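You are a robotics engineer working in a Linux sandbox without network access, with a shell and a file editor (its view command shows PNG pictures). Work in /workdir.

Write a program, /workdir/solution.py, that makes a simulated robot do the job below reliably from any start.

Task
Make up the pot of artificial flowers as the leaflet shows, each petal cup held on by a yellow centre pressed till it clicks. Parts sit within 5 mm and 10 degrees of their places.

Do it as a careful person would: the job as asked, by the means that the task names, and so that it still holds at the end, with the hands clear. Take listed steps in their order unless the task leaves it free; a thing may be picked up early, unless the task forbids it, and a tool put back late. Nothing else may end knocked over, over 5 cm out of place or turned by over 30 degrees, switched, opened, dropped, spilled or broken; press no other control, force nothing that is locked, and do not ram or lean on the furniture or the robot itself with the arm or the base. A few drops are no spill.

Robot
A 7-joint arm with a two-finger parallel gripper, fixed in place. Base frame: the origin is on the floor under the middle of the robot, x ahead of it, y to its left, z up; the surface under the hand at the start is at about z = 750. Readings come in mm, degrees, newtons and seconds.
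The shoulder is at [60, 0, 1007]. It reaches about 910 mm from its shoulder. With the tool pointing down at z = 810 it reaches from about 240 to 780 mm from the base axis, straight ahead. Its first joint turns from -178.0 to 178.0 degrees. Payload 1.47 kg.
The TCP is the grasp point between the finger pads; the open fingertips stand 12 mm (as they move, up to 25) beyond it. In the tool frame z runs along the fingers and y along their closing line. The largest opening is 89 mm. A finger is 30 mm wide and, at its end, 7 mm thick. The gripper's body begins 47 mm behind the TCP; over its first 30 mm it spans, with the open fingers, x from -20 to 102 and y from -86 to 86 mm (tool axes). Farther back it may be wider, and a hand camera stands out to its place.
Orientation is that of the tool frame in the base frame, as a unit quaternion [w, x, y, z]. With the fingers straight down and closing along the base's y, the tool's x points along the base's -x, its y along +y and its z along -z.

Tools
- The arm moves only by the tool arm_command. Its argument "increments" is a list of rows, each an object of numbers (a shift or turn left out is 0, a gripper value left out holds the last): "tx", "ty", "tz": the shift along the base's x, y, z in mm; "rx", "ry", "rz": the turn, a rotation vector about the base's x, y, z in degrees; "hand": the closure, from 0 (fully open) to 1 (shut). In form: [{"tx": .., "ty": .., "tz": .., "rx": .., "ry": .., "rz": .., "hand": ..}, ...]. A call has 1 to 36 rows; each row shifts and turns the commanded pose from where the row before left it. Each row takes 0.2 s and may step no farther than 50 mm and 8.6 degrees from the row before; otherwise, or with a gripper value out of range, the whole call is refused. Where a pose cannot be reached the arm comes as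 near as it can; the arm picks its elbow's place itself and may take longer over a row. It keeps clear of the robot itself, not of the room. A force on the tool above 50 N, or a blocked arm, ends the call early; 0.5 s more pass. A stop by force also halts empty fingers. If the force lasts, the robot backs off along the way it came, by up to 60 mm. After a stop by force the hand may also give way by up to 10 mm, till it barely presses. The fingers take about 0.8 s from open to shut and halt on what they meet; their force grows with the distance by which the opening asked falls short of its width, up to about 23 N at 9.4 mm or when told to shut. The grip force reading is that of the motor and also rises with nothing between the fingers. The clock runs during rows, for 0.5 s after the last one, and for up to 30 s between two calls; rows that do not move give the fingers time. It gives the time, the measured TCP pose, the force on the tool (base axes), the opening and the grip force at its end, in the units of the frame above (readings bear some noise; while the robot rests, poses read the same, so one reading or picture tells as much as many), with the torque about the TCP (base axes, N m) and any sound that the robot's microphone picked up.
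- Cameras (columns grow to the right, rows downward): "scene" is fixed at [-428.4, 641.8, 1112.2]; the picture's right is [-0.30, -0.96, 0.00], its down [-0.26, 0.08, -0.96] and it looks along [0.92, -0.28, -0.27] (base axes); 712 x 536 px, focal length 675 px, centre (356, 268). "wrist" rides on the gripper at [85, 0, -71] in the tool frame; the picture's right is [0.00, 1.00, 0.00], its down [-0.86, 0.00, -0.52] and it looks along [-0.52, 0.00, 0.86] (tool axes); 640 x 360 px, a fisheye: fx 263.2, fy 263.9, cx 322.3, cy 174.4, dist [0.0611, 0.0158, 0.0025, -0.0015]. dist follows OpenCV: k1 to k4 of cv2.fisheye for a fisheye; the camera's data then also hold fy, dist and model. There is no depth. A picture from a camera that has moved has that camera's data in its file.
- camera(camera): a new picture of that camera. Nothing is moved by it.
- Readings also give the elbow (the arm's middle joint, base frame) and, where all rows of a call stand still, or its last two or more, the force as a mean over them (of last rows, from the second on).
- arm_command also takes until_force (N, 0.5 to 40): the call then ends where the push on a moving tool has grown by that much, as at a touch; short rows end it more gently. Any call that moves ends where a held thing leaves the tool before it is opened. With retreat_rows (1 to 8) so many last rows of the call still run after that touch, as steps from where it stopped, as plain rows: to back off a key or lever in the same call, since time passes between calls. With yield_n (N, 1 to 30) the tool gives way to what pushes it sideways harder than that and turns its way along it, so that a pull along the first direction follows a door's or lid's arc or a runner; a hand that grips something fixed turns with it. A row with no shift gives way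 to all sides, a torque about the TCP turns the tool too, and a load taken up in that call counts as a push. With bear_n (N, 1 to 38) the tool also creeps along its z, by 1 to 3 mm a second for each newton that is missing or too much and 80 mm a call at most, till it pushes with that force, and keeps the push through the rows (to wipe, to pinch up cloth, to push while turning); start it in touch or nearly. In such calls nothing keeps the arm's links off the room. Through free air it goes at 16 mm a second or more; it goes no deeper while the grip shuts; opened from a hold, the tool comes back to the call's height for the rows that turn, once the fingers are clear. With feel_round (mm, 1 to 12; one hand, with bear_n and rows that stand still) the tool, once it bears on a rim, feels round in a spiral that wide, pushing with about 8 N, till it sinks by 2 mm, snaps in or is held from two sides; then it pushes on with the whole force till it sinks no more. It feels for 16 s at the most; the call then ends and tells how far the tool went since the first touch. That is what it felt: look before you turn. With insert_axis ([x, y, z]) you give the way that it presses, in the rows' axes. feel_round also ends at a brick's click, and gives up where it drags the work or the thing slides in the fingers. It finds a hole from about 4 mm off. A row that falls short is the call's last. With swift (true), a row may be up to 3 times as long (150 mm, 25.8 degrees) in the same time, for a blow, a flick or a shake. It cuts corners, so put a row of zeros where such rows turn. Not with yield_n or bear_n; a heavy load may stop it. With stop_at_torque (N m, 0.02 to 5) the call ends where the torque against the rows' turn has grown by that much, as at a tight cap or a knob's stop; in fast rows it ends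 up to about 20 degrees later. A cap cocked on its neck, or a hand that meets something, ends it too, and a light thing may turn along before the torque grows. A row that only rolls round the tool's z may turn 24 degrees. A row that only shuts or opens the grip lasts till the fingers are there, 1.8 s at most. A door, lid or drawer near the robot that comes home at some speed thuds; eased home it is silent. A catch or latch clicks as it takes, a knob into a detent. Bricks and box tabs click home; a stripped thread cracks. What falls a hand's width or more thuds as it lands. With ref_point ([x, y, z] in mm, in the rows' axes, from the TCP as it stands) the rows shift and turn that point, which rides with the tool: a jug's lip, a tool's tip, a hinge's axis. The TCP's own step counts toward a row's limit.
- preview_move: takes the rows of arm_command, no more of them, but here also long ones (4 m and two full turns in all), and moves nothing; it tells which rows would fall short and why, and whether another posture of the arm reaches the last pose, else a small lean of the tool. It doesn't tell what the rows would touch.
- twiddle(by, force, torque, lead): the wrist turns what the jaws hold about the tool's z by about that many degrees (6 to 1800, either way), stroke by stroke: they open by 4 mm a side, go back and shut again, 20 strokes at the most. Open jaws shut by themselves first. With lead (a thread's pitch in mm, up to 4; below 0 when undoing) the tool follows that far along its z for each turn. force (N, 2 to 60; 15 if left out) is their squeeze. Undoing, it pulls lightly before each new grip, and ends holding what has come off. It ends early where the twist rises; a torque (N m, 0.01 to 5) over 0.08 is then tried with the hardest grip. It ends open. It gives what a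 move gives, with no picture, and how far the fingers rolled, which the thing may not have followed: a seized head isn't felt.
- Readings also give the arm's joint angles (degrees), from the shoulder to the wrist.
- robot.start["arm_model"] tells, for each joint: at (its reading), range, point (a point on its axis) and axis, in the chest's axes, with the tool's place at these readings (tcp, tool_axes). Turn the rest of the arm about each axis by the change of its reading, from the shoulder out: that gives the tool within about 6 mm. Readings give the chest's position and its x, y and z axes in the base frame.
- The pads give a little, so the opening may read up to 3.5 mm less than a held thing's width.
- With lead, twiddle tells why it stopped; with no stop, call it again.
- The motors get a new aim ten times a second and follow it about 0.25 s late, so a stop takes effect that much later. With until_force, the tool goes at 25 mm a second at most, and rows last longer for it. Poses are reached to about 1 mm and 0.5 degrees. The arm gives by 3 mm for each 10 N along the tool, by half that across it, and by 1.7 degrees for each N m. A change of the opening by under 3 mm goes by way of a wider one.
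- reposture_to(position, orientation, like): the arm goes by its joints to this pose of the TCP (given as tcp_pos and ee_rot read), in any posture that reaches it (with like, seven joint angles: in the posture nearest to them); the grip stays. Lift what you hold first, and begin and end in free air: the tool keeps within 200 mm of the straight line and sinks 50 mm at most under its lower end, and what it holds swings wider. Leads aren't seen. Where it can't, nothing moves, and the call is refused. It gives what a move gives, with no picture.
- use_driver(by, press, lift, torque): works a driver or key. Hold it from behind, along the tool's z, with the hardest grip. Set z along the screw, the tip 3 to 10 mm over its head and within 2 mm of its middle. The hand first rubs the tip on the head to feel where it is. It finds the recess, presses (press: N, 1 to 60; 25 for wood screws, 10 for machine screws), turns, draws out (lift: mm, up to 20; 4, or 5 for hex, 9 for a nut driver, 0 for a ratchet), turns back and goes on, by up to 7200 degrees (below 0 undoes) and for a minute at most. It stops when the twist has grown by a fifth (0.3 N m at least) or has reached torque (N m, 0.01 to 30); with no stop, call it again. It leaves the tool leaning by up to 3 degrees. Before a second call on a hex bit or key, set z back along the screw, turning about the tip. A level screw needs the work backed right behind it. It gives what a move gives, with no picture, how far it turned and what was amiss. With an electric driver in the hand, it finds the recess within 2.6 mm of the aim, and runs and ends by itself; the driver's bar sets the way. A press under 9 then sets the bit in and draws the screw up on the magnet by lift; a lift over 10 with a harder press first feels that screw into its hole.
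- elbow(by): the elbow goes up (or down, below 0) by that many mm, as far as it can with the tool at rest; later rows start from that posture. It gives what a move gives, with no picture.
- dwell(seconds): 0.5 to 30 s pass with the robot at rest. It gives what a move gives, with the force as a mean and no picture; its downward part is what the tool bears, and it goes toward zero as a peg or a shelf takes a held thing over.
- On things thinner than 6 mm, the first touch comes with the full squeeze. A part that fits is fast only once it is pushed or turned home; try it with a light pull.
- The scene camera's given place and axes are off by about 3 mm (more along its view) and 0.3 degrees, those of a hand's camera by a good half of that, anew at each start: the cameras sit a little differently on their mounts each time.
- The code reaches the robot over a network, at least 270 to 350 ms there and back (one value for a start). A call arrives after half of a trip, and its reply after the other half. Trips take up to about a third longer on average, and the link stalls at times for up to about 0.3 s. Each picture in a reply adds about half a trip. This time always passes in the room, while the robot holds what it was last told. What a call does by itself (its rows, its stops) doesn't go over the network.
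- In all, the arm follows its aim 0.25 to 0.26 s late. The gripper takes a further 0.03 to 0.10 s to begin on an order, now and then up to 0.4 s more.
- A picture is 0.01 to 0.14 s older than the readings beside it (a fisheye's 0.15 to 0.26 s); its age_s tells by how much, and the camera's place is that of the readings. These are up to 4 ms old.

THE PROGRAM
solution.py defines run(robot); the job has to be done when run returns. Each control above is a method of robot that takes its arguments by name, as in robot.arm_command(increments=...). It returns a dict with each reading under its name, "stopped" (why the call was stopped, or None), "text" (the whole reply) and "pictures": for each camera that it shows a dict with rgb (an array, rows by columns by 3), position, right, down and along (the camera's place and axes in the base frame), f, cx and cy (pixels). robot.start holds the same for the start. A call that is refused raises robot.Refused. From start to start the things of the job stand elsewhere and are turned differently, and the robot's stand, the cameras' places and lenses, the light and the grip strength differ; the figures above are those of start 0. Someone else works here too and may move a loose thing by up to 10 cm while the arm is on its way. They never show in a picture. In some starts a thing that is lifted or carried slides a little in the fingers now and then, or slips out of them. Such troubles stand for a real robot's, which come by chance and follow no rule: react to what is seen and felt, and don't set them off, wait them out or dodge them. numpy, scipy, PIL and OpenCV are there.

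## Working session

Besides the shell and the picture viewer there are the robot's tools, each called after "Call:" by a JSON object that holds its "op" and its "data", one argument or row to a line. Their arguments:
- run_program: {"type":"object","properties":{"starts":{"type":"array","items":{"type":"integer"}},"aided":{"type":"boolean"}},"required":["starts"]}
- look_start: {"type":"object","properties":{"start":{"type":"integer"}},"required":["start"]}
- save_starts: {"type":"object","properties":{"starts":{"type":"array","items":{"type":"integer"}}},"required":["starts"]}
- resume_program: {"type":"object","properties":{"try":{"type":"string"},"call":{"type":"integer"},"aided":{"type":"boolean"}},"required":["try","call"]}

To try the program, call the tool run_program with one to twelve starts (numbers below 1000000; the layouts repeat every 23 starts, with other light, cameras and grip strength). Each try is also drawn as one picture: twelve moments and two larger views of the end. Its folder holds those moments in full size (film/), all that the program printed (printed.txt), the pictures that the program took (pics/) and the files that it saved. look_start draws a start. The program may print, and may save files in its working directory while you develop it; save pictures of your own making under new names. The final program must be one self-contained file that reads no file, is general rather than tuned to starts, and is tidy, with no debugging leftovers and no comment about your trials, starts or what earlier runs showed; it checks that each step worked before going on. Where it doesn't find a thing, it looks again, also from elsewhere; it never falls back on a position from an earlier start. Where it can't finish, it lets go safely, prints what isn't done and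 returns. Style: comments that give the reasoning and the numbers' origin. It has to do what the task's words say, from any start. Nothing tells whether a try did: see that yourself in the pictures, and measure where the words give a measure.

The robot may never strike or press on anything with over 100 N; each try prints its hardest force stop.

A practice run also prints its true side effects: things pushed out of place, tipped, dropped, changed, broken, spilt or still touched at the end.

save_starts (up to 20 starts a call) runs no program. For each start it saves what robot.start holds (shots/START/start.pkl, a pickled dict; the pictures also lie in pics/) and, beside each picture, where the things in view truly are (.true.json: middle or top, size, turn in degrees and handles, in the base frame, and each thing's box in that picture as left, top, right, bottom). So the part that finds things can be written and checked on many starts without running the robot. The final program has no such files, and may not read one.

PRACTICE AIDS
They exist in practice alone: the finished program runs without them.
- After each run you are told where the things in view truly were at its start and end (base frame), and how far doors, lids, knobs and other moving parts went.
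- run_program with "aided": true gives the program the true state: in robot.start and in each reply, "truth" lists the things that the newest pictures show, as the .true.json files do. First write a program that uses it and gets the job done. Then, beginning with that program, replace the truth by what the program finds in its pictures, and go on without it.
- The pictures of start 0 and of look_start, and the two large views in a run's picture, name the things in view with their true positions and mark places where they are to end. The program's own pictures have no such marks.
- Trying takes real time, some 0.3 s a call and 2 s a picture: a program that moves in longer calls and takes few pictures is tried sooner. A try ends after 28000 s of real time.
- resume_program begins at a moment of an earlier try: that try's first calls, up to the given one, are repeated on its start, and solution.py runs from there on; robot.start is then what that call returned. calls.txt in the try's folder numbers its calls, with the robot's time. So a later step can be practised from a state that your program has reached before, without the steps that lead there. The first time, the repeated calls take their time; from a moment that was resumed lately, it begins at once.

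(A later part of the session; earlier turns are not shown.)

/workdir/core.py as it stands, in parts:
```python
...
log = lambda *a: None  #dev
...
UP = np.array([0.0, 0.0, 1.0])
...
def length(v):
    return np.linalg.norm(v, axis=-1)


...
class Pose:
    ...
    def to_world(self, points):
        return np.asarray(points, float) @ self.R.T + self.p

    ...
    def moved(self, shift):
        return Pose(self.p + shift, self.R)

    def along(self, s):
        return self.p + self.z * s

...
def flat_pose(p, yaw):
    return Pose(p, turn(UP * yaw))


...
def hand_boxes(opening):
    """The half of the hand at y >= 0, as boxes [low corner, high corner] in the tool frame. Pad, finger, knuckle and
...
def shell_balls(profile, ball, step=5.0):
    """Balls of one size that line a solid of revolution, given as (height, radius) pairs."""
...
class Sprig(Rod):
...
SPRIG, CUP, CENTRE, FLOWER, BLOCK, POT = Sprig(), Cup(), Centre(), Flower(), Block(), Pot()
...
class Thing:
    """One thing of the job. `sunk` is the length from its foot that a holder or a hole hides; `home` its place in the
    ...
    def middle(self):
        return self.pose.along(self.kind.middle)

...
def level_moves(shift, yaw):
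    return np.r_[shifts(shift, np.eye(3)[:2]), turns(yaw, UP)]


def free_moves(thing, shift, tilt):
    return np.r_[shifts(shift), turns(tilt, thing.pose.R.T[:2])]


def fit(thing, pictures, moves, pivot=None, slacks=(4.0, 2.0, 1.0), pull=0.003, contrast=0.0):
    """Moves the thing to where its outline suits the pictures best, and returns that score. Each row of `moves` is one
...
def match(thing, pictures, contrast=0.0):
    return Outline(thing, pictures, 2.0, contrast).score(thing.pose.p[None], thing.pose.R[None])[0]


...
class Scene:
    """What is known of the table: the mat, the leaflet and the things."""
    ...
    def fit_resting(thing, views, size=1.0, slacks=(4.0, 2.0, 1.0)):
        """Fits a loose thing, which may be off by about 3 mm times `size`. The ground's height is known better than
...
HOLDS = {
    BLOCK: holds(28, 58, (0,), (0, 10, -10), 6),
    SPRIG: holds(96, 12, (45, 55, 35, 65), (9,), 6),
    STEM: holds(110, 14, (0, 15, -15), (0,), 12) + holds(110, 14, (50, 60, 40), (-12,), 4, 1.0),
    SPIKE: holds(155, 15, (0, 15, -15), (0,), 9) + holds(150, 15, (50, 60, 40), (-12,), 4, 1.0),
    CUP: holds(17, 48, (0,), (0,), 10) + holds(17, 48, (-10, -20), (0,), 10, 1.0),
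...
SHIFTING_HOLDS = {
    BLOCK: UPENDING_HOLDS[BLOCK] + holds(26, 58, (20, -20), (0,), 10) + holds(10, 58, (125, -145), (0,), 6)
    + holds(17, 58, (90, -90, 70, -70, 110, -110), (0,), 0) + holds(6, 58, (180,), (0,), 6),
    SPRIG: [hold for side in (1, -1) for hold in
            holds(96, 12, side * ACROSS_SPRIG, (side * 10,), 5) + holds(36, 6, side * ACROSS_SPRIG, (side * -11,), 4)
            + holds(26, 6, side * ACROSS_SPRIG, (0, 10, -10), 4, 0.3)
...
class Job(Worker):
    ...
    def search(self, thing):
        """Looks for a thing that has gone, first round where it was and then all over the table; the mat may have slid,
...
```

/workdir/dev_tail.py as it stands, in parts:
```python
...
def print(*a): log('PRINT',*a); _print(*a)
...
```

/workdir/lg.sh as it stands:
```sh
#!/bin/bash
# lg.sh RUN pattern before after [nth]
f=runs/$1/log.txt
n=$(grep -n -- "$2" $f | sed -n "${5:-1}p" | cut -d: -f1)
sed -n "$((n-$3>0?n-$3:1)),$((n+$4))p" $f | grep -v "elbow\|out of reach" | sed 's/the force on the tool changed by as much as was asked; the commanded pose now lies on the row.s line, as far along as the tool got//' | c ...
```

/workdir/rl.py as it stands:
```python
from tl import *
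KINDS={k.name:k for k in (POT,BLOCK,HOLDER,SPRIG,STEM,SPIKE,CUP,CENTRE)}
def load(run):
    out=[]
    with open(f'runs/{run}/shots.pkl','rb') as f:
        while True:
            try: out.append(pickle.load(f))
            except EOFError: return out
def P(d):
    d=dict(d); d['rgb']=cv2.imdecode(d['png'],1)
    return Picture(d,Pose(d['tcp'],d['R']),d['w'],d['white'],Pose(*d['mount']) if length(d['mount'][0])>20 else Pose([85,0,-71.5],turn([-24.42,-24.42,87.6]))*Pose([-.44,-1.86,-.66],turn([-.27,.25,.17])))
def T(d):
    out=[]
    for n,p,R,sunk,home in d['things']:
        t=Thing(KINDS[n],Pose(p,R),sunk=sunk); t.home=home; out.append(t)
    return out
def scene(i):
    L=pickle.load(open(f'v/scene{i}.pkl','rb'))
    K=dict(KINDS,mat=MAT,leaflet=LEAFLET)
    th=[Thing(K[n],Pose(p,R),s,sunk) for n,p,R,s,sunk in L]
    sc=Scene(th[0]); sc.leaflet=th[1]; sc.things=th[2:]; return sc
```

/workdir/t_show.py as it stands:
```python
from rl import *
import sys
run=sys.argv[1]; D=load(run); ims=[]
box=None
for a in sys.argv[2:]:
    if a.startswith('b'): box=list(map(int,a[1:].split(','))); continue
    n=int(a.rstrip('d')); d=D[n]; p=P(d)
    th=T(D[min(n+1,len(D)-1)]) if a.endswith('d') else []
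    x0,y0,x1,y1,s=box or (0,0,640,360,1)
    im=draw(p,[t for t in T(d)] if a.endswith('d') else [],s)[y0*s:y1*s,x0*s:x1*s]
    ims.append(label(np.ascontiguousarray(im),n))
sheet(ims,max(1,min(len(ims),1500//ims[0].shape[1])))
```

View /workdir/v/a.png

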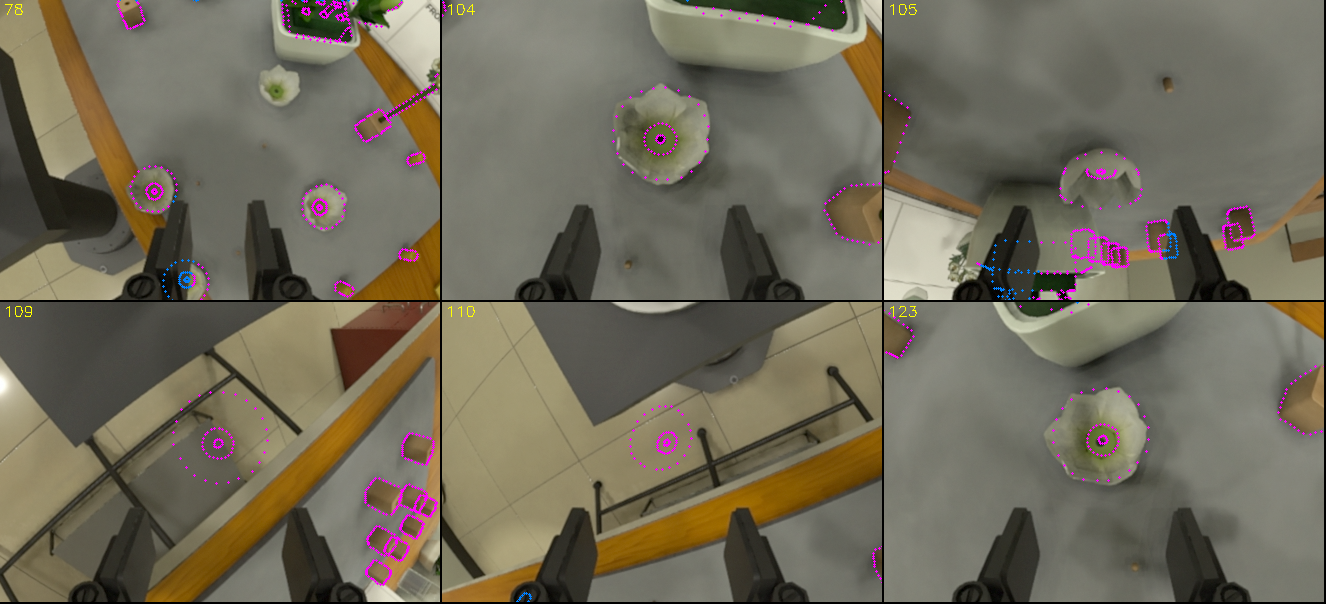

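```bash
cd /workdir && cat > t_dbg.py <<'EOF'
from rl import *
import glob,re,collections
res=collections.defaultdict(list); cups=[]
def near(d,name,at):
    return min([t for t in T(d) if t.kind.name.endswith(name)],key=lambda t:length(t.pose.along(t.kind.height/2)-at))
for run in sorted(glob.glob('runs/024_*')):
    D=load(run[5:])
    for l in open(run+'/log.txt'):
        m=re.match(r'c\d+ p(\d+) (pregrasp|inspect) <(\w+) \[(.*?)\] t(\S+) b(\S+) s(\S+)>',l)
        if not m: continue
        n=int(m[1]); at=np.array(m[4].split(),float); t=near(D[n],m[3],at)
        if m[2]=='pregrasp':
            p=P(D[n]); Scene.fit_resting(t,[P(D[n-2]),P(D[n-1]),p],.5)
            away=Thing(t.kind,t.pose.moved(p.tool.R[:,1]*[1,1,0]*(t.kind.height*0+(62 if t.kind in(CUP,BLOCK) else 30))),sunk=t.sunk)
            res[m[3]].append((match(t,[p]),match(t,[p],.6),match(away,[p]),match(away,[p],.6)))
        elif t.kind is CUP and float(m[7])>.3:
            v=[P(D[n-1]),P(D[n])]; a=Thing(CUP,t.pose); fit(a,v,free_moves(a,3,8))
            best=0
            for g in (750,758):
                b=Thing(CUP,flat_pose([*a.middle[:2],g],0)); s=fit(b,v,level_moves(2,0)[:2])
                if s>best: best,gz=s,g
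            cups.append((round(a.score-best,2),round(a.tilt),round(a.pose.p[2]),gz,run[-2:]))
for k,v in res.items():
    v=np.array(v); print(k,len(v),'there: colour',np.sort(v[:,0])[:4].round(2),'contrast',np.sort(v[:,1])[:4].round(2),' away: colour',np.sort(v[:,2])[-3:].round(2),'contrast',np.sort(v[:,3])[-3:].round(2))
print(' '.join('%.2f/t%d/%d/%d'%c[:4] for c in sorted(cups)))
EOF
python t_dbg.py
```

```text
block 12 there: colour [0.89 0.92 0.93 0.94] contrast [0.79 0.83 0.83 0.84]  away: colour [-0.   -0.    0.03] contrast [0.12 0.13 0.15]
sprig 73 there: colour [0.55 0.6  0.72 0.75] contrast [0.64 0.66 0.72 0.74]  away: colour [0.   0.   0.03] contrast [0.17 0.21 0.25]
stem 49 there: colour [0.42 0.45 0.47 0.49] contrast [0.59 0.62 0.63 0.63]  away: colour [0.   0.   0.03] contrast [0.24 0.27 0.27]
cup 58 there: colour [0.13 0.17 0.18 0.22] contrast [0.21 0.22 0.23 0.23]  away: colour [0.07 0.08 0.1 ] contrast [0.2  0.21 0.24]
centre 53 there: colour [0.86 0.86 0.86 0.89] contrast [0.72 0.74 0.76 0.77]  away: colour [0.01 0.01 0.01] contrast [0.23 0.24 0.27]
spike 12 there: colour [0.48 0.54 0.57 0.57] contrast [0.57 0.6  0.61 0.61]  away: colour [0. 0. 0.] contrast [0.04 0.04 0.12]
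0.00/t2/760/758 0.00/t10/760/758 0.01/t0/759/758 0.01/t0/759/758 0.01/t1/759/758 0.01/t1/760/758 0.01/t2/759/758 0.01/t2/760/758 0.01/t2/763/758 0.01/t3/760/758 0.01/t4/759/758 0.01/t4/760/758 0.01/t4/761/758 0.01/t4/761/758 0.01/t6/761/758 0.01/t6/761/758 0.01/t6/762/758 0.01/t7/758/758 0.02/t1/761/758 0.02/t2/760/758 0.02/t2/760/758 0.02/t2/760/758 0.02/t2/760/758 0.02/t3/759/758 0.02/t3/761/758 0.02/t3/761/758 0.02/t4/760/758 0.02/t4/760/758 0.02/t4/761/758 0.02/t4/761/758 0.02/t5/759/758 0.02/t5/761/758 0.02/t6/759/758 0.02/t6/760/758 0.02/t9/751/750 0.02/t12/751/750 0.03/t1/761/758 0.03/t1/761/758 0.03/t2/760/758 0.03/t2/761/758 0.03/t2/761/758 0.03/t2/761/758 0.03/t2/761/758 0.03/t3/760/758 0.03/t3/760/758 0.03/t3/760/758 0.03/t3/761/758 0.03/t4/761/758 0.03/t5/762/758 0.03/t6/760/758 0.03/t7/752/750 0.03/t7/761/758 0.04/t1/761/758 0.04/t1/761/758 0.04/t3/761/758 0.04/t11/762/758 0.05/t2/760/758 0.05/t4/761/758 0.05/t4/763/758 0.06/t10/762/758 0.06/t17/762/758
```

```bash
cd /workdir && ./lg.sh 024_start13 "not in its place" 5 8; echo; ./lg.sh 024_start17 "not in its place" 5 6; echo; grep -n "push petal\|p1[2-4][0-9] stem\|== petal" runs/024_start17/log.txt | cut -c1-150 | tail -32
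```

```text
c361 p103 held <cup [389.8 537.7 968.3] t18.5 b44 s0.48> foot [0.1 -0.3 0.2] turn 0.32 (0.48 0.46) shows 0.48
c361 p103 stem <stem [366.4 514.9 868.7] t18.2 b45 s0.00> tip moved [0.0 0.0 0.0] (0.00)
c363 p104 track <holes [343.9 492.7 819.0] t0.0 b46 s1.00> [-0.2 0.2 0.0] 0.01 1.00 1
c365 p105 held <cup [391.3 538.7 968.3] t17.6 b46 s0.49> foot [-0.2 0.7 -0.2] turn 0.60 (0.49 0.46) shows 0.49
c365 p105 stem <stem [366.4 514.9 868.7] t18.2 b45 s0.00> tip moved [0.0 0.0 0.0] (0.00)
c365 p105 PRINT Setback: the flower stem is not in its place.
c369 p105 put down petal cup [360.4 245.3 759.3] 0.00 at [-0.1 1.2 4.4] True
c376 p107 inspect <cup [360.1 247.7 770.0] t0.0 b0 s0.58> moved [-0.3 2.4 -1.2] scores (0.57 0.58)
c402 p118 search
c402 p118 stock
c402 p118 == petal cup (1 0)

c307 p90 held <cup [536.3 387.8 969.9] t18.1 b-4 s0.48> foot [0.1 -0.2 0.1] turn 0.37 (0.48 0.47) shows 0.48
c307 p90 stem <stem [499.1 395.1 869.1] t15.4 b17 s0.40> tip moved [-7.1 10.8 1.7] (0.33)
c309 p91 track <holes [469.7 393.4 819.0] t0.0 b-4 s0.99> [-0.8 0.8 0.0] 0.16 0.96 1
c311 p92 held <cup [534.4 387.6 969.6] t19.1 b-2 s0.47> foot [-0.1 -0.0 -0.1] turn 0.42 (0.47 0.47) shows 0.47
c311 p92 stem <stem [501.5 390.5 868.6] t17.6 b-3 s0.39> tip moved [-1.6 0.3 0.5] (0.16)
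c311 p92 PRINT Setback: the flower stem is not in its place.
c315 p92 put down petal cup [486.2 102.1 759.3] 0.00 at [0.4 -0.2 3.3] True
c322 p94 inspect <cup [487.3 103.5 770.0] t0.0 b0 s0.55> moved [1.1 1.4 -1.2] scores (0.55 0.56)
c348 p105 search
c348 p105 stock
c348 p105 == petal cup (1 0)

136:c372 p112 push petal cup foot [-1.5 -0.9 2.0] force [0.6 0.2 -1.5] True ()
138:c376 p113 == petal cup (0 1)
145:c395 p120 stem <stem [473.2 425.0 868.2] t19.4 b85 s0.80> tip moved [0.3 0.7 -0.3] (0.89 0.97 0.43)
146:c401 p120 push petal cup foot [1.2 -1.0 2.0] force [-0.6 0.1 -1.0] True ()
147:c405 p121 stem <flower [474.1 425.3 868.0] t19.9 b82 s0.53> tip moved [1.9 0.8 -0.3] (0.38)
148:c405 p121 == petal cup (-1 0)
155:c423 p128 stem <stem [438.6 396.0 868.5] t18.9 b172 s0.89> tip moved [0.4 1.9 0.2] (0.99 0.98 0.99)
156:c437 p128 push petal cup foot [1.3 0.7 1.5] force [0.1 0.1 -1.1] True ()
157:c441 p129 stem <flower [439.0 396.4 868.6] t18.4 b171 s0.56> tip moved [0.9 0.8 0.3] (0.54)
158:c441 p129 == petal cup (0 -1)
165:c459 p136 stem <stem [467.6 361.5 868.5] t17.9 b-96 s0.88> tip moved [-0.9 2.2 0.5] (0.95 0.97 0.97)
166:c463 p136 push petal cup foot [-0.9 0.8 6.1] force [0.6 0.1 0.4] True ()
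168:c466 p137 stem <stem [467.5 361.4 868.4] t18.1 b-96 s0.90> tip moved [-0.1 -0.3 -0.1] (0.98)
169:c467 p137 push petal cup foot [-1.6 0.7 18.9] force [0.1 -0.6 -1.8] True ()
171:c470 p138 stem <stem [467.6 361.5 868.5] t18.0 b-96 s0.90> tip moved [0.2 0.2 0.1] (0.98)
172:c481 p138 push petal cup foot [0.7 0.4 5.8] force [0.7 -0.5 -0.3] True ()
174:c484 p139 stem <stem [467.0 361.2 868.3] t18.4 b-98 s0.89> tip moved [-1.3 -0.6 -0.3] (0.97)
175:c485 p139 push petal cup foot [-1.3 0.3 18.8] force [-0.6 -0.2 -1.6] True ()
177:c493 p142 stem <stem [467.2 361.1 868.2] t18.6 b-97 s0.90> tip moved [0.4 -0.3 -0.2] (0.98 0.98 0.97)
178:c500 p142 push petal cup foot [0.7 0.8 6.0] force [1.0 -0.2 -1.1] True ()
180:c503 p143 stem <stem [466.7 361.0 868.2] t18.7 b-99 s0.91> tip moved [-1.3 -0.0 -0.1] (0.99)
181:c506 p143 push petal cup foot [0.3 -0.7 18.6] force [-0.1 -0.4 -1.5] True ()
183:c509 p144 stem <stem [466.5 361.2 868.2] t18.6 b-100 s0.90> tip moved [-0.3 0.3 0.1] (0.98)
184:c522 p144 push petal cup foot [2.5 2.0 5.9] force [0.2 0.3 -1.3] True ()
186:c525 p145 stem <stem [466.6 361.1 868.2] t18.6 b-100 s0.89> tip moved [0.1 -0.1 -0.0] (0.97)
187:c526 p145 push petal cup foot [-1.9 -0.2 19.1] force [-1.0 0.9 -1.4] True ()
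189:c533 p148 stem <stem [466.5 361.2 868.2] t18.5 b-100 s0.90> tip moved [-0.2 0.1 0.0] (0.97 0.99 0.99)
190:c536 p148 push petal cup foot [2.1 -1.7 5.9] force [0.0 -0.6 -1.0] True ()
192:c539 p149 stem <stem [466.7 361.3 868.2] t18.4 b-99 s0.90> tip moved [0.5 0.1 0.1] (0.99)
193:c543 p149 push petal cup foot [-2.1 0.7 18.5] force [1.1 -0.4 -1.3] True ()
197:c555 p151 == petal cup (0 -1)
205:c579 p158 push petal cup foot [-1.0 1.1 1.8] force [-0.3 -0.5 0.0] True ()
```

```bash
cd /workdir && ./lg.sh 024_start13 "not in its place" 12 -6; echo; ./lg.sh 024_start17 "not in its place" 12 -6; echo; grep -n "held <cup" runs/024_start17/log.txt | sed -n 9,12p | cut -c1-150; echo; grep -h "held <" runs/024_*/log.txt | python -c "
import sys,re,collections
n=collections.Counter()
for l in sys.stdin:
    m=re.search(r'<(\w+) .*foot (\[.*?\]) turn (\S+) \((\S+) (\S+)\)',l); n[m[1]]+=1
    if float(m[5])>float(m[4])+.045: print(m[1],m[2],m[3],m[4],m[5],end=' | ')
print(n)"; echo; grep -h "push " runs/024_*/log.txt | python -c "
import sys,re,collections
n=collections.defaultdict(list)
for l in sys.stdin:
    m=re.search(r'push (.*?) foot \[(.*?)\]',l); n[m[1]].append(float(m[2].split()[2]))
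for k,v in n.items(): v.sort(); print(k,len(v),v[:2],v[len(v)//2],v[-16:] if 'cup' in k else v[-5:])"
```

```text
c341 p97 fetch <cup [326.2 259.9 775.1] t3.9 b0 s0.60> cost 3.99 3.45 (0.72 0.72 0.74 2.76)
c344 p98 pregrasp <cup [326.3 260.0 775.1] t4.4 b-1 s0.59> scores (0.62 0.58 0.57)
c347 p98 grasp (17 -20 0 10 14) width 49.00 force [-0.6 -0.4 -1.1] err [0.5 0.7 0.3]
c349 p99 held <cup [327.1 261.1 800.2] t4.3 b-3 s0.50> foot [0.3 0.9 0.3] turn 0.28 (0.50 0.48) shows 0.50
c355 p102 held <cup [390.4 541.1 968.7] t19.4 b45 s0.46> foot [0.0 0.1 0.0] turn 0.35 (0.46 0.43) shows 0.46
c355 p102 stem <stem [366.4 514.9 868.7] t18.2 b45 s0.85> tip moved [-0.6 -1.5 0.6] (0.97 0.88 0.00)
c358 p102 push petal cup foot [0.4 0.0 7.1] force [0.3 -0.3 -0.6] True ()

c284 p84 fetch <cup [496.4 193.8 774.6] t4.3 b86 s0.41> cost 2.73 2.61 (0.26 0.21 0.32 0.17)
c287 p85 pregrasp <cup [496.2 194.5 774.9] t1.9 b107 s0.38> scores (0.44 0.33 0.37)
c289 p85 grasp (17 -10 0 10 14) width 47.70 force [0.0 0.3 0.5] err [0.0 -0.3 0.7]
c291 p86 held <cup [495.8 195.8 799.7] t2.1 b116 s0.45> foot [0.3 0.1 0.3] turn 0.32 (0.45 0.45) shows 0.45
c297 p89 held <cup [536.6 386.4 968.4] t19.2 b-4 s0.47> foot [-0.0 -0.2 -0.0] turn 0.08 (0.47 0.47) shows 0.47
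c297 p89 stem <stem [502.2 390.4 868.4] t18.5 b-3 s0.79> tip moved [-0.9 0.8 0.2] (0.95 0.93 0.31)
c304 p89 push petal cup foot [-0.8 0.5 5.8] force [0.1 0.6 -2.1] True ()

153:c417 p125 held <cup [338.8 193.0 795.5] t0.2 b-147 s0.51> foot [-0.0 -0.6 -0.0] turn 0.03 (0.51 0.49) shows 0.51
154:c423 p128 held <cup [404.1 397.7 968.9] t19.4 b174 s0.49> foot [-0.1 -0.0 -0.1] turn 0.38 (0.49 0.49) shows 0.49
163:c453 p133 held <cup [435.0 253.6 799.6] t9.8 b-135 s0.46> foot [-0.8 0.2 -0.8] turn 0.28 (0.46 0.48) shows 0.46
164:c459 p136 held <cup [466.0 326.0 968.6] t18.9 b-94 s0.42> foot [-0.3 0.0 -0.3] turn 0.21 (0.42 0.43) shows 0.42

centre [0.1 -0.8 0.4] 0.31 0.77 0.83 | cup [3.7 0.7 3.3] 12.13 0.35 0.46 | cup [-2.5 -0.2 2.3] 11.57 0.52 0.58 | centre [0.0 0.0 0.0] 0.00 0.70 0.75 | stem [0.1 -0.1 4.8] 0.11 0.49 0.55 | Counter({'cup': 113, 'centre': 98, 'stem': 53, 'sprig': 50, 'block': 25, 'spike': 13})

stem block 13 [0.0, 0.1] 0.3 [0.3, 0.4, 0.6, 3.6, 5.7]
leaf sprig 52 [-0.9, -0.7] 0.3 [1.3, 23.8, 26.6, 26.9, 32.8]
flower stem 50 [-1.4, -0.7] 0.6 [1.7, 2.0, 2.6, 26.5, 30.1]
petal cup 59 [-0.4, 0.6] 1.8 [2.5, 2.8, 3.2, 3.2, 5.8, 5.8, 5.9, 5.9, 6.0, 6.1, 7.1, 18.5, 18.6, 18.8, 18.9, 19.1]
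flower centre 50 [0.6, 0.6] 1.2 [1.9, 2.2, 8.8, 9.8, 10.1]
bud spike 13 [0.0, 0.1] 0.5 [0.6, 0.6, 0.6, 1.7, 26.5]
```

```bash
cd /workdir && for r in runs/024_*; do python - $r <<'EOF'
import sys,re
L=[l.rstrip() for l in open(sys.argv[1]+'/log.txt') if 'out of reach' not in l]
for i,l in enumerate(L):
    m=re.search(r'push (.*?) foot \[(.*?)\]',l)
    if m and 'cup' not in m[1] and float(m[2].split()[2])>3:
        j=next(k for k in range(i+1,len(L)) if 'push' in L[k])
        print(sys.argv[1][-7:]); 
        for k in L[i-2:min(j+1,i+5)]: print('   ',re.sub(r'<(\w+) \[.*?\]',r'<\1',k)[:135])
EOF
done 2>&1 | head -76
```

```text
start12
    c107 p31 held <sprig t75.2 b-90 s0.83> foot [0.1 -0.4 1.1] turn 0.50 (0.83 0.83) shows 0.79
    c109 p32 track <holes t0.0 b17 s0.79> [-0.2 -0.5 0.0] 0.45 0.84 3
    c114 p32 push leaf sprig foot [0.6 0.1 23.8] force [0.6 -0.0 0.6] True ()
    c118 p33 held <sprig t28.6 b151 s0.81> foot [-0.8 0.6 1.9] turn 1.23 (0.81 0.81) shows 0.74
    c121 p34 track <holes t0.0 b17 s0.77> [-0.1 -0.1 0.0] 0.66 0.81 3
    c125 p34 push leaf sprig foot [2.4 0.8 26.9] force [-0.2 -0.2 0.2] True ()
start12
    c118 p33 held <sprig t28.6 b151 s0.81> foot [-0.8 0.6 1.9] turn 1.23 (0.81 0.81) shows 0.74
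    c121 p34 track <holes t0.0 b17 s0.77> [-0.1 -0.1 0.0] 0.66 0.81 3
    c125 p34 push leaf sprig foot [2.4 0.8 26.9] force [-0.2 -0.2 0.2] True ()
    c128 p35 track <holes t0.0 b16 s0.77> [-0.0 -0.6 0.0] -0.38 0.85 3
    c132 p35 push leaf sprig foot [3.2 0.6 26.6] force [0.2 -0.8 0.1] True ()
start12
    c125 p34 push leaf sprig foot [2.4 0.8 26.9] force [-0.2 -0.2 0.2] True ()
    c128 p35 track <holes t0.0 b16 s0.77> [-0.0 -0.6 0.0] -0.38 0.85 3
    c132 p35 push leaf sprig foot [3.2 0.6 26.6] force [0.2 -0.8 0.1] True ()
    c135 p36 track <holes t0.0 b16 s0.75> [0.8 -0.5 0.0] -0.31 0.76 2
    c137 p36 push leaf sprig foot [-1.6 0.2 0.2] force [-0.9 -1.4 -0.7] True ()
start13
    c46 p20 held <block t0.1 b46 s0.72> foot [-0.1 -0.2 -0.0] turn 0.16 (0.72 0.67) shows 0.72
    c46 p20 track <pot t0.0 b46 s0.96> [-0.1 0.1 0.0] 0.19 0.96 0
    c52 p20 push stem block foot [0.0 -0.8 5.7] force [0.2 0.2 -1.2] True ()
    c55 p21 held <block t0.5 b46 s0.66> foot [2.4 0.2 2.4] turn 0.37 (0.66 0.66) shows 0.66
    c55 p21 track <pot t0.0 b46 s0.96> [0.5 0.2 0.0] 0.31 0.93 0
    c61 p21 push stem block foot [0.6 0.1 3.6] force [3.5 0.3 -1.1] True ()
start13
    c55 p21 held <block t0.5 b46 s0.66> foot [2.4 0.2 2.4] turn 0.37 (0.66 0.66) shows 0.66
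    c55 p21 track <pot t0.0 b46 s0.96> [0.5 0.2 0.0] 0.31 0.93 0
    c61 p21 push stem block foot [0.6 0.1 3.6] force [3.5 0.3 -1.1] True ()
    c65 p22 track <holes t0.0 b46 s0.86> [0.0 -1.7 0.0] -0.47 0.63 9
    c65 p22 == leaf sprig (1 1)
    c69 p24 inspect <sprig t76.0 b-35 s0.97> moved [-0.6 0.1 -0.2] scores (0.97 0.98)
    c69 p24 fetch <sprig t76.0 b-35 s0.97> cost 2.53 0.30 (1.89 7.46 11.54 2.31)
start13
    c98 p32 held <sprig t70.1 b33 s0.83> foot [0.2 -1.1 1.3] turn 0.88 (0.83 0.81) shows 0.81
    c104 p34 track <holes t0.0 b46 s0.57> [0.4 -0.2 0.0] 0.19 0.57 9
    c109 p35 push leaf sprig foot [1.0 -0.8 32.8] force [0.6 0.0 0.2] True ()
    c112 p36 held <sprig t27.2 b90 s0.83> foot [-2.2 0.3 4.6] turn 3.01 (0.83 0.83) shows 0.81
    c116 p38 track <holes t0.0 b46 s0.57> [0.5 0.6 0.0] 0.12 0.57 9
    c120 p39 push leaf sprig foot [-0.8 -0.4 1.1] force [-0.8 -0.5 -0.4] True ()
start13
    c320 p91 held <stem t2.0 b-69 s0.52> foot [-2.6 0.2 0.2] turn 1.35 (0.52 0.52) shows 0.33
    c323 p92 track <holes t0.0 b46 s0.92> [0.8 1.7 0.0] 0.04 0.65 2
    c326 p92 push flower stem foot [0.9 -0.3 26.5] force [0.7 0.3 -0.2] True ()
    c329 p93 held <stem t16.1 b-44 s0.75> foot [2.0 0.6 -0.7] turn 1.12 (0.75 0.75) shows 0.74
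    c331 p94 track <holes t0.0 b46 s0.95> [-0.5 0.0 0.0] 0.45 0.96 2
    c333 p94 push flower stem foot [1.4 -0.3 0.9] force [-0.1 0.3 -1.6] True ()
start17
    c625 p172 held <centre t20.0 b83 s0.86> foot [-0.2 0.1 -0.3] turn 0.51 (0.86 0.86) shows 0.86
    c625 p172 stem <flower t19.3 b86 s0.44> tip moved [-2.9 -0.8 0.3] (0.24 0.19)
    c628 p172 push flower centre foot [-0.2 0.7 10.1] force [0.0 0.2 -1.2] True ()
    c631 p173 held <centre t19.7 b86 s0.85> foot [0.1 0.0 -0.1] turn 0.39 (0.85 0.78) shows 0.85
    c631 p173 stem <flower t20.0 b81 s0.52> tip moved [3.4 0.8 -0.4] (0.30)
    c635 p173 push flower centre foot [0.5 0.4 9.8] force [1.1 0.5 -0.6] True ()
start17
    c631 p173 held <centre t19.7 b86 s0.85> foot [0.1 0.0 -0.1] turn 0.39 (0.85 0.78) shows 0.85
    c631 p173 stem <flower t20.0 b81 s0.52> tip moved [3.4 0.8 -0.4] (0.30)
    c635 p173 push flower centre foot [0.5 0.4 9.8] force [1.1 0.5 -0.6] True ()
    c638 p174 held <centre t19.9 b82 s0.86> foot [0.1 -0.2 0.0] turn 0.42 (0.86 0.86) shows 0.86
    c638 p174 stem <flower t19.6 b81 s0.52> tip moved [0.1 -0.7 0.2] (0.27)
    c641 p174    >> (heard: snap stopped in row 21: the force on the tool changed by as much as was asked; the commanded pose now lies on t
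    c641 p174 push flower centre foot [1.0 1.3 1.9] force [-0.6 -0.1 -0.9] True (heard: snap)
start32
    c406 p116 held <centre t18.8 b53 s0.73> foot [0.0 -0.8 -0.1] turn 0.67 (0.73 0.70) shows 0.73
    c406 p116 stem <flower t19.7 b50 s0.54> tip moved [1.0 0.9 0.0] (0.26 0.36)
    c409 p116 push flower centre foot [0.8 1.4 8.8] force [-0.4 -0.4 -1.9] True ()
    c412 p117 held <centre t19.4 b51 s0.79> foot [0.1 0.2 0.1] turn 0.22 (0.79 0.77) shows 0.79
    c412 p117 stem <flower t19.6 b48 s0.59> tip moved [1.0 -1.1 0.1] (0.43)
    c420 p117    >> (heard: snap stopped in row 24: the force on the tool changed by as much as was asked; the commanded pose now lies on t
    c420 p117 push flower centre foot [-0.1 0.7 0.6] force [0.4 -0.4 -1.3] True (heard: snap)
_start4
    c202 p57 held <stem t0.6 b69 s0.55> foot [0.1 -0.1 4.8] turn 0.11 (0.49 0.55) shows 0.46
    c205 p58 track <holes t0.0 b75 s0.96> [1.0 -0.2 0.0] -0.19 0.90 5
    c207 p58 push flower stem foot [1.0 -0.6 30.1] force [-0.3 0.2 -0.4] True ()
    c210 p59 held <stem t13.0 b73 s0.75> foot [-3.9 0.4 0.7] turn 2.37 (0.75 0.75) shows 0.70
```

```bash
cd /workdir && ./lg.sh 024_start8 "met (" 5 0; grep "met (\|shift\|grasp (" runs/024_start8/log.txt | sed -n 6,16p | cut -c1-120; echo; ./lg.sh 024_start17 "met (" 5 0;  grep "met (\|shift\|grasp (" runs/024_start17/log.txt | sed -n 6,12p | cut -c1-120; python t_show.py 024_start8 b120,0,520,280,1 45d 46d 47d >/dev/null; cp v/a.png v/b.png; python t_show.py 024_start17 b120,0,520,280,1 44d 45d 46d; python -c "
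import cv2,numpy as np
cv2.imwrite('v/a.png',np.vstack([cv2.imread('v/b.png'),cv2.imread('v/a.png')]))"
```

```text
c147 p44 == leaf sprig (1 -1)
c151 p46 inspect <sprig [196.5 577.8 772.8] t75.7 b35 s0.81> moved [-1.1 -0.4 0.1] scores (0.66 0.96)
c151 p46 fetch <sprig [196.5 577.8 772.8] t75.7 b35 s0.81> cost inf 0.30 (11.00)
c151 p46 shift 5.23 16
c154 p47 pregrasp <sprig [196.9 577.9 773.2] t75.8 b35 s0.85> scores (0.64 0.97 0.99)
c155 p47 met (96 -130 -10 5 14) [-0.1 -1.2 -34.4] [-0.0 1.1 0.4]
c135 p41 grasp (96 45 9 6 14) width 11.60 force [-0.5 0.0 0.5] err [0.2 0.9 0.5]
c151 p46 shift 5.23 16
c155 p47 met (96 -130 -10 5 14) [-0.1 -1.2 -34.4] [-0.0 1.1 0.4]
c160 p49 shift 7.45 16
c164 p50 met (96 -130 -10 5 14) [-0.2 -2.5 -34.0] [-0.2 -0.7 -0.8]
c170 p52 shift 10.43 16
c174 p53 met (96 -130 -10 5 14) [0.4 -0.5 -36.7] [-0.2 1.1 -0.0]
c179 p55 shift 12.86 16
c183 p56 met (96 -130 -10 5 14) [0.0 0.2 -22.9] [0.0 0.1 0.0]
c188 p58 shift 15.07 16
c194 p59 grasp (96 -130 -10 5 14) width 14.00 force [0.2 -0.3 0.4] err [0.2 0.1 0.2]

c132 p43 == leaf sprig (1 -1)
c136 p45 inspect <sprig [283.4 516.9 778.5] t69.0 b44 s0.98> moved [0.0 -0.8 -0.7] scores (0.99 0.98)
c136 p45 fetch <sprig [283.4 516.9 778.5] t69.0 b44 s0.98> cost inf 0.47 (10.44)
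c136 p45 shift 3.64 16
c140 p46 pregrasp <sprig [283.6 517.0 778.7] t68.9 b44 s0.95> scores (0.98 0.99 0.87)
c141 p46 met (26 77 10 4 8) [0.2 -0.1 -12.7] [0.3 0.1 -0.9]
c141 p46 met (26 77 10 4 8) [0.2 -0.1 -12.7] [0.3 0.1 -0.9]
c146 p48 shift 5.87 16
c151 p49 met (26 77 10 4 8) [0.4 -0.4 -12.0] [0.3 0.1 0.2]
c156 p51 shift 7.62 16
c162 p52 grasp (96 -110 -10 5 14) width 11.60 force [0.3 0.9 0.7] err [-0.9 0.3 0.9]
c180 p55 grasp (96 45 9 6 14) width 11.80 force [-0.5 0.2 0.2] err [0.2 -0.3 -0.5]
c201 p61 grasp (110 0 0 12 14) width 14.10 force [-0.3 -0.2 0.4] err [0.3 -0.3 0.4]
```

View /workdir/v/a.png

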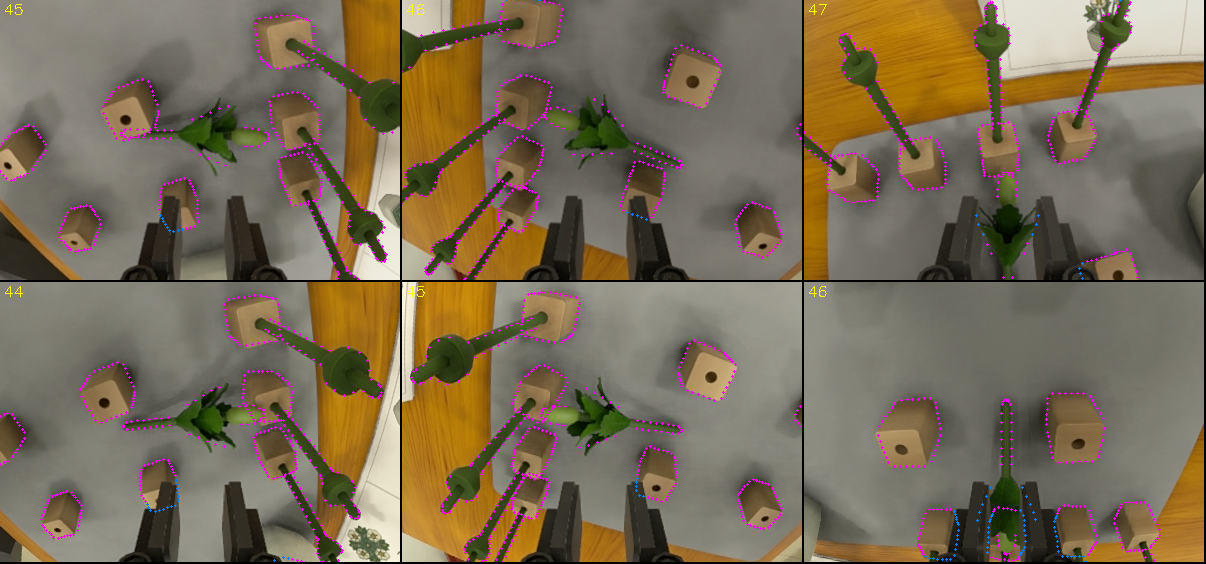

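```bash
cd /workdir && grep -h "grasp (" runs/02[34]_*/log.txt | grep -v "(96 [3-6]5 9\|(110 \|(17 \|(20 \|(28 \|(155 " | sed 's/.*grasp //; s/force.*//' | sort | awk '{k=$1" "$2" "$3; n[k]++; w[k]=w[k]" "$7} END{for(k in n) print k, n[k], w[k]}' | sort; cat > t_dbg.py <<'EOF'
from rl import *
leaves=shell_balls(Sprig.LEAVES,4.0,7.0)
def gap(h):
    boxes=hand_boxes(h.width+h.play); g=99
    for back in (0,10,20,30,45):
        l=h.pose.to_world(leaves[:,:3])+UP*back; l[:,1]=abs(l[:,1])
        b=np.maximum(boxes[:,0]-l[:,None],l[:,None]-boxes[:,1]); g=min(g,(length(np.maximum(b,0))+np.minimum(b.max(-1),0)-leaves[:,3:]).min())
    return g
import collections
o=collections.defaultdict(list)
for h in HOLDS[SPRIG]+SHIFTING_HOLDS[SPRIG]:
    if h.play==14 and h.name[1]>0: o[h.name[0],h.name[2]].append('%d:%.0f'%(h.name[1],gap(h)))
for k,v in o.items(): print(k,*v)
EOF
python t_dbg.py
```

```text
(12 90 10 2  12.30 12.40
(150 50 -12 1  14.80
(150 60 -12 1  14.80
(26 -77 10 2  5.90 6.30
(26 110 10 1  5.90
(26 77 10 1  6.20
(36 -60 11 1  6.20
(36 -77 11 3  5.80 5.90 6.10
(36 77 -11 14  5.70 5.80 5.80 5.90 5.90 5.90 5.90 5.90 6.00 6.00 6.10 6.20 6.10 5.90
(62 -77 13 2  18.60 5.90
(9 -130 -10 1  5.90
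(96 -110 -10 1  11.60
(96 -130 -10 1  14.00
(96 -77 -10 1  11.60
(96 -95 -10 1  11.40
(96 77 10 1  11.50
(96, 9) 45:-0 55:-1 35:0 65:-1
(96, 10) 77:1 95:1 60:0 110:-3 45:1 130:-7
(36, -11) 77:8 95:8 60:7 110:8 45:5 130:7
(26, 0) 77:7 95:8 60:5 110:7 45:2 130:10
(26, 10) 77:2 95:2 60:-0 110:3 45:-5 130:9
(26, -10) 77:14 95:15 60:12 110:14 45:9 130:14
(9, 10) 77:11 95:12 60:8 110:13 45:-2 130:19
(9, -10) 77:29 95:30 60:25 110:29 45:16 130:29
```

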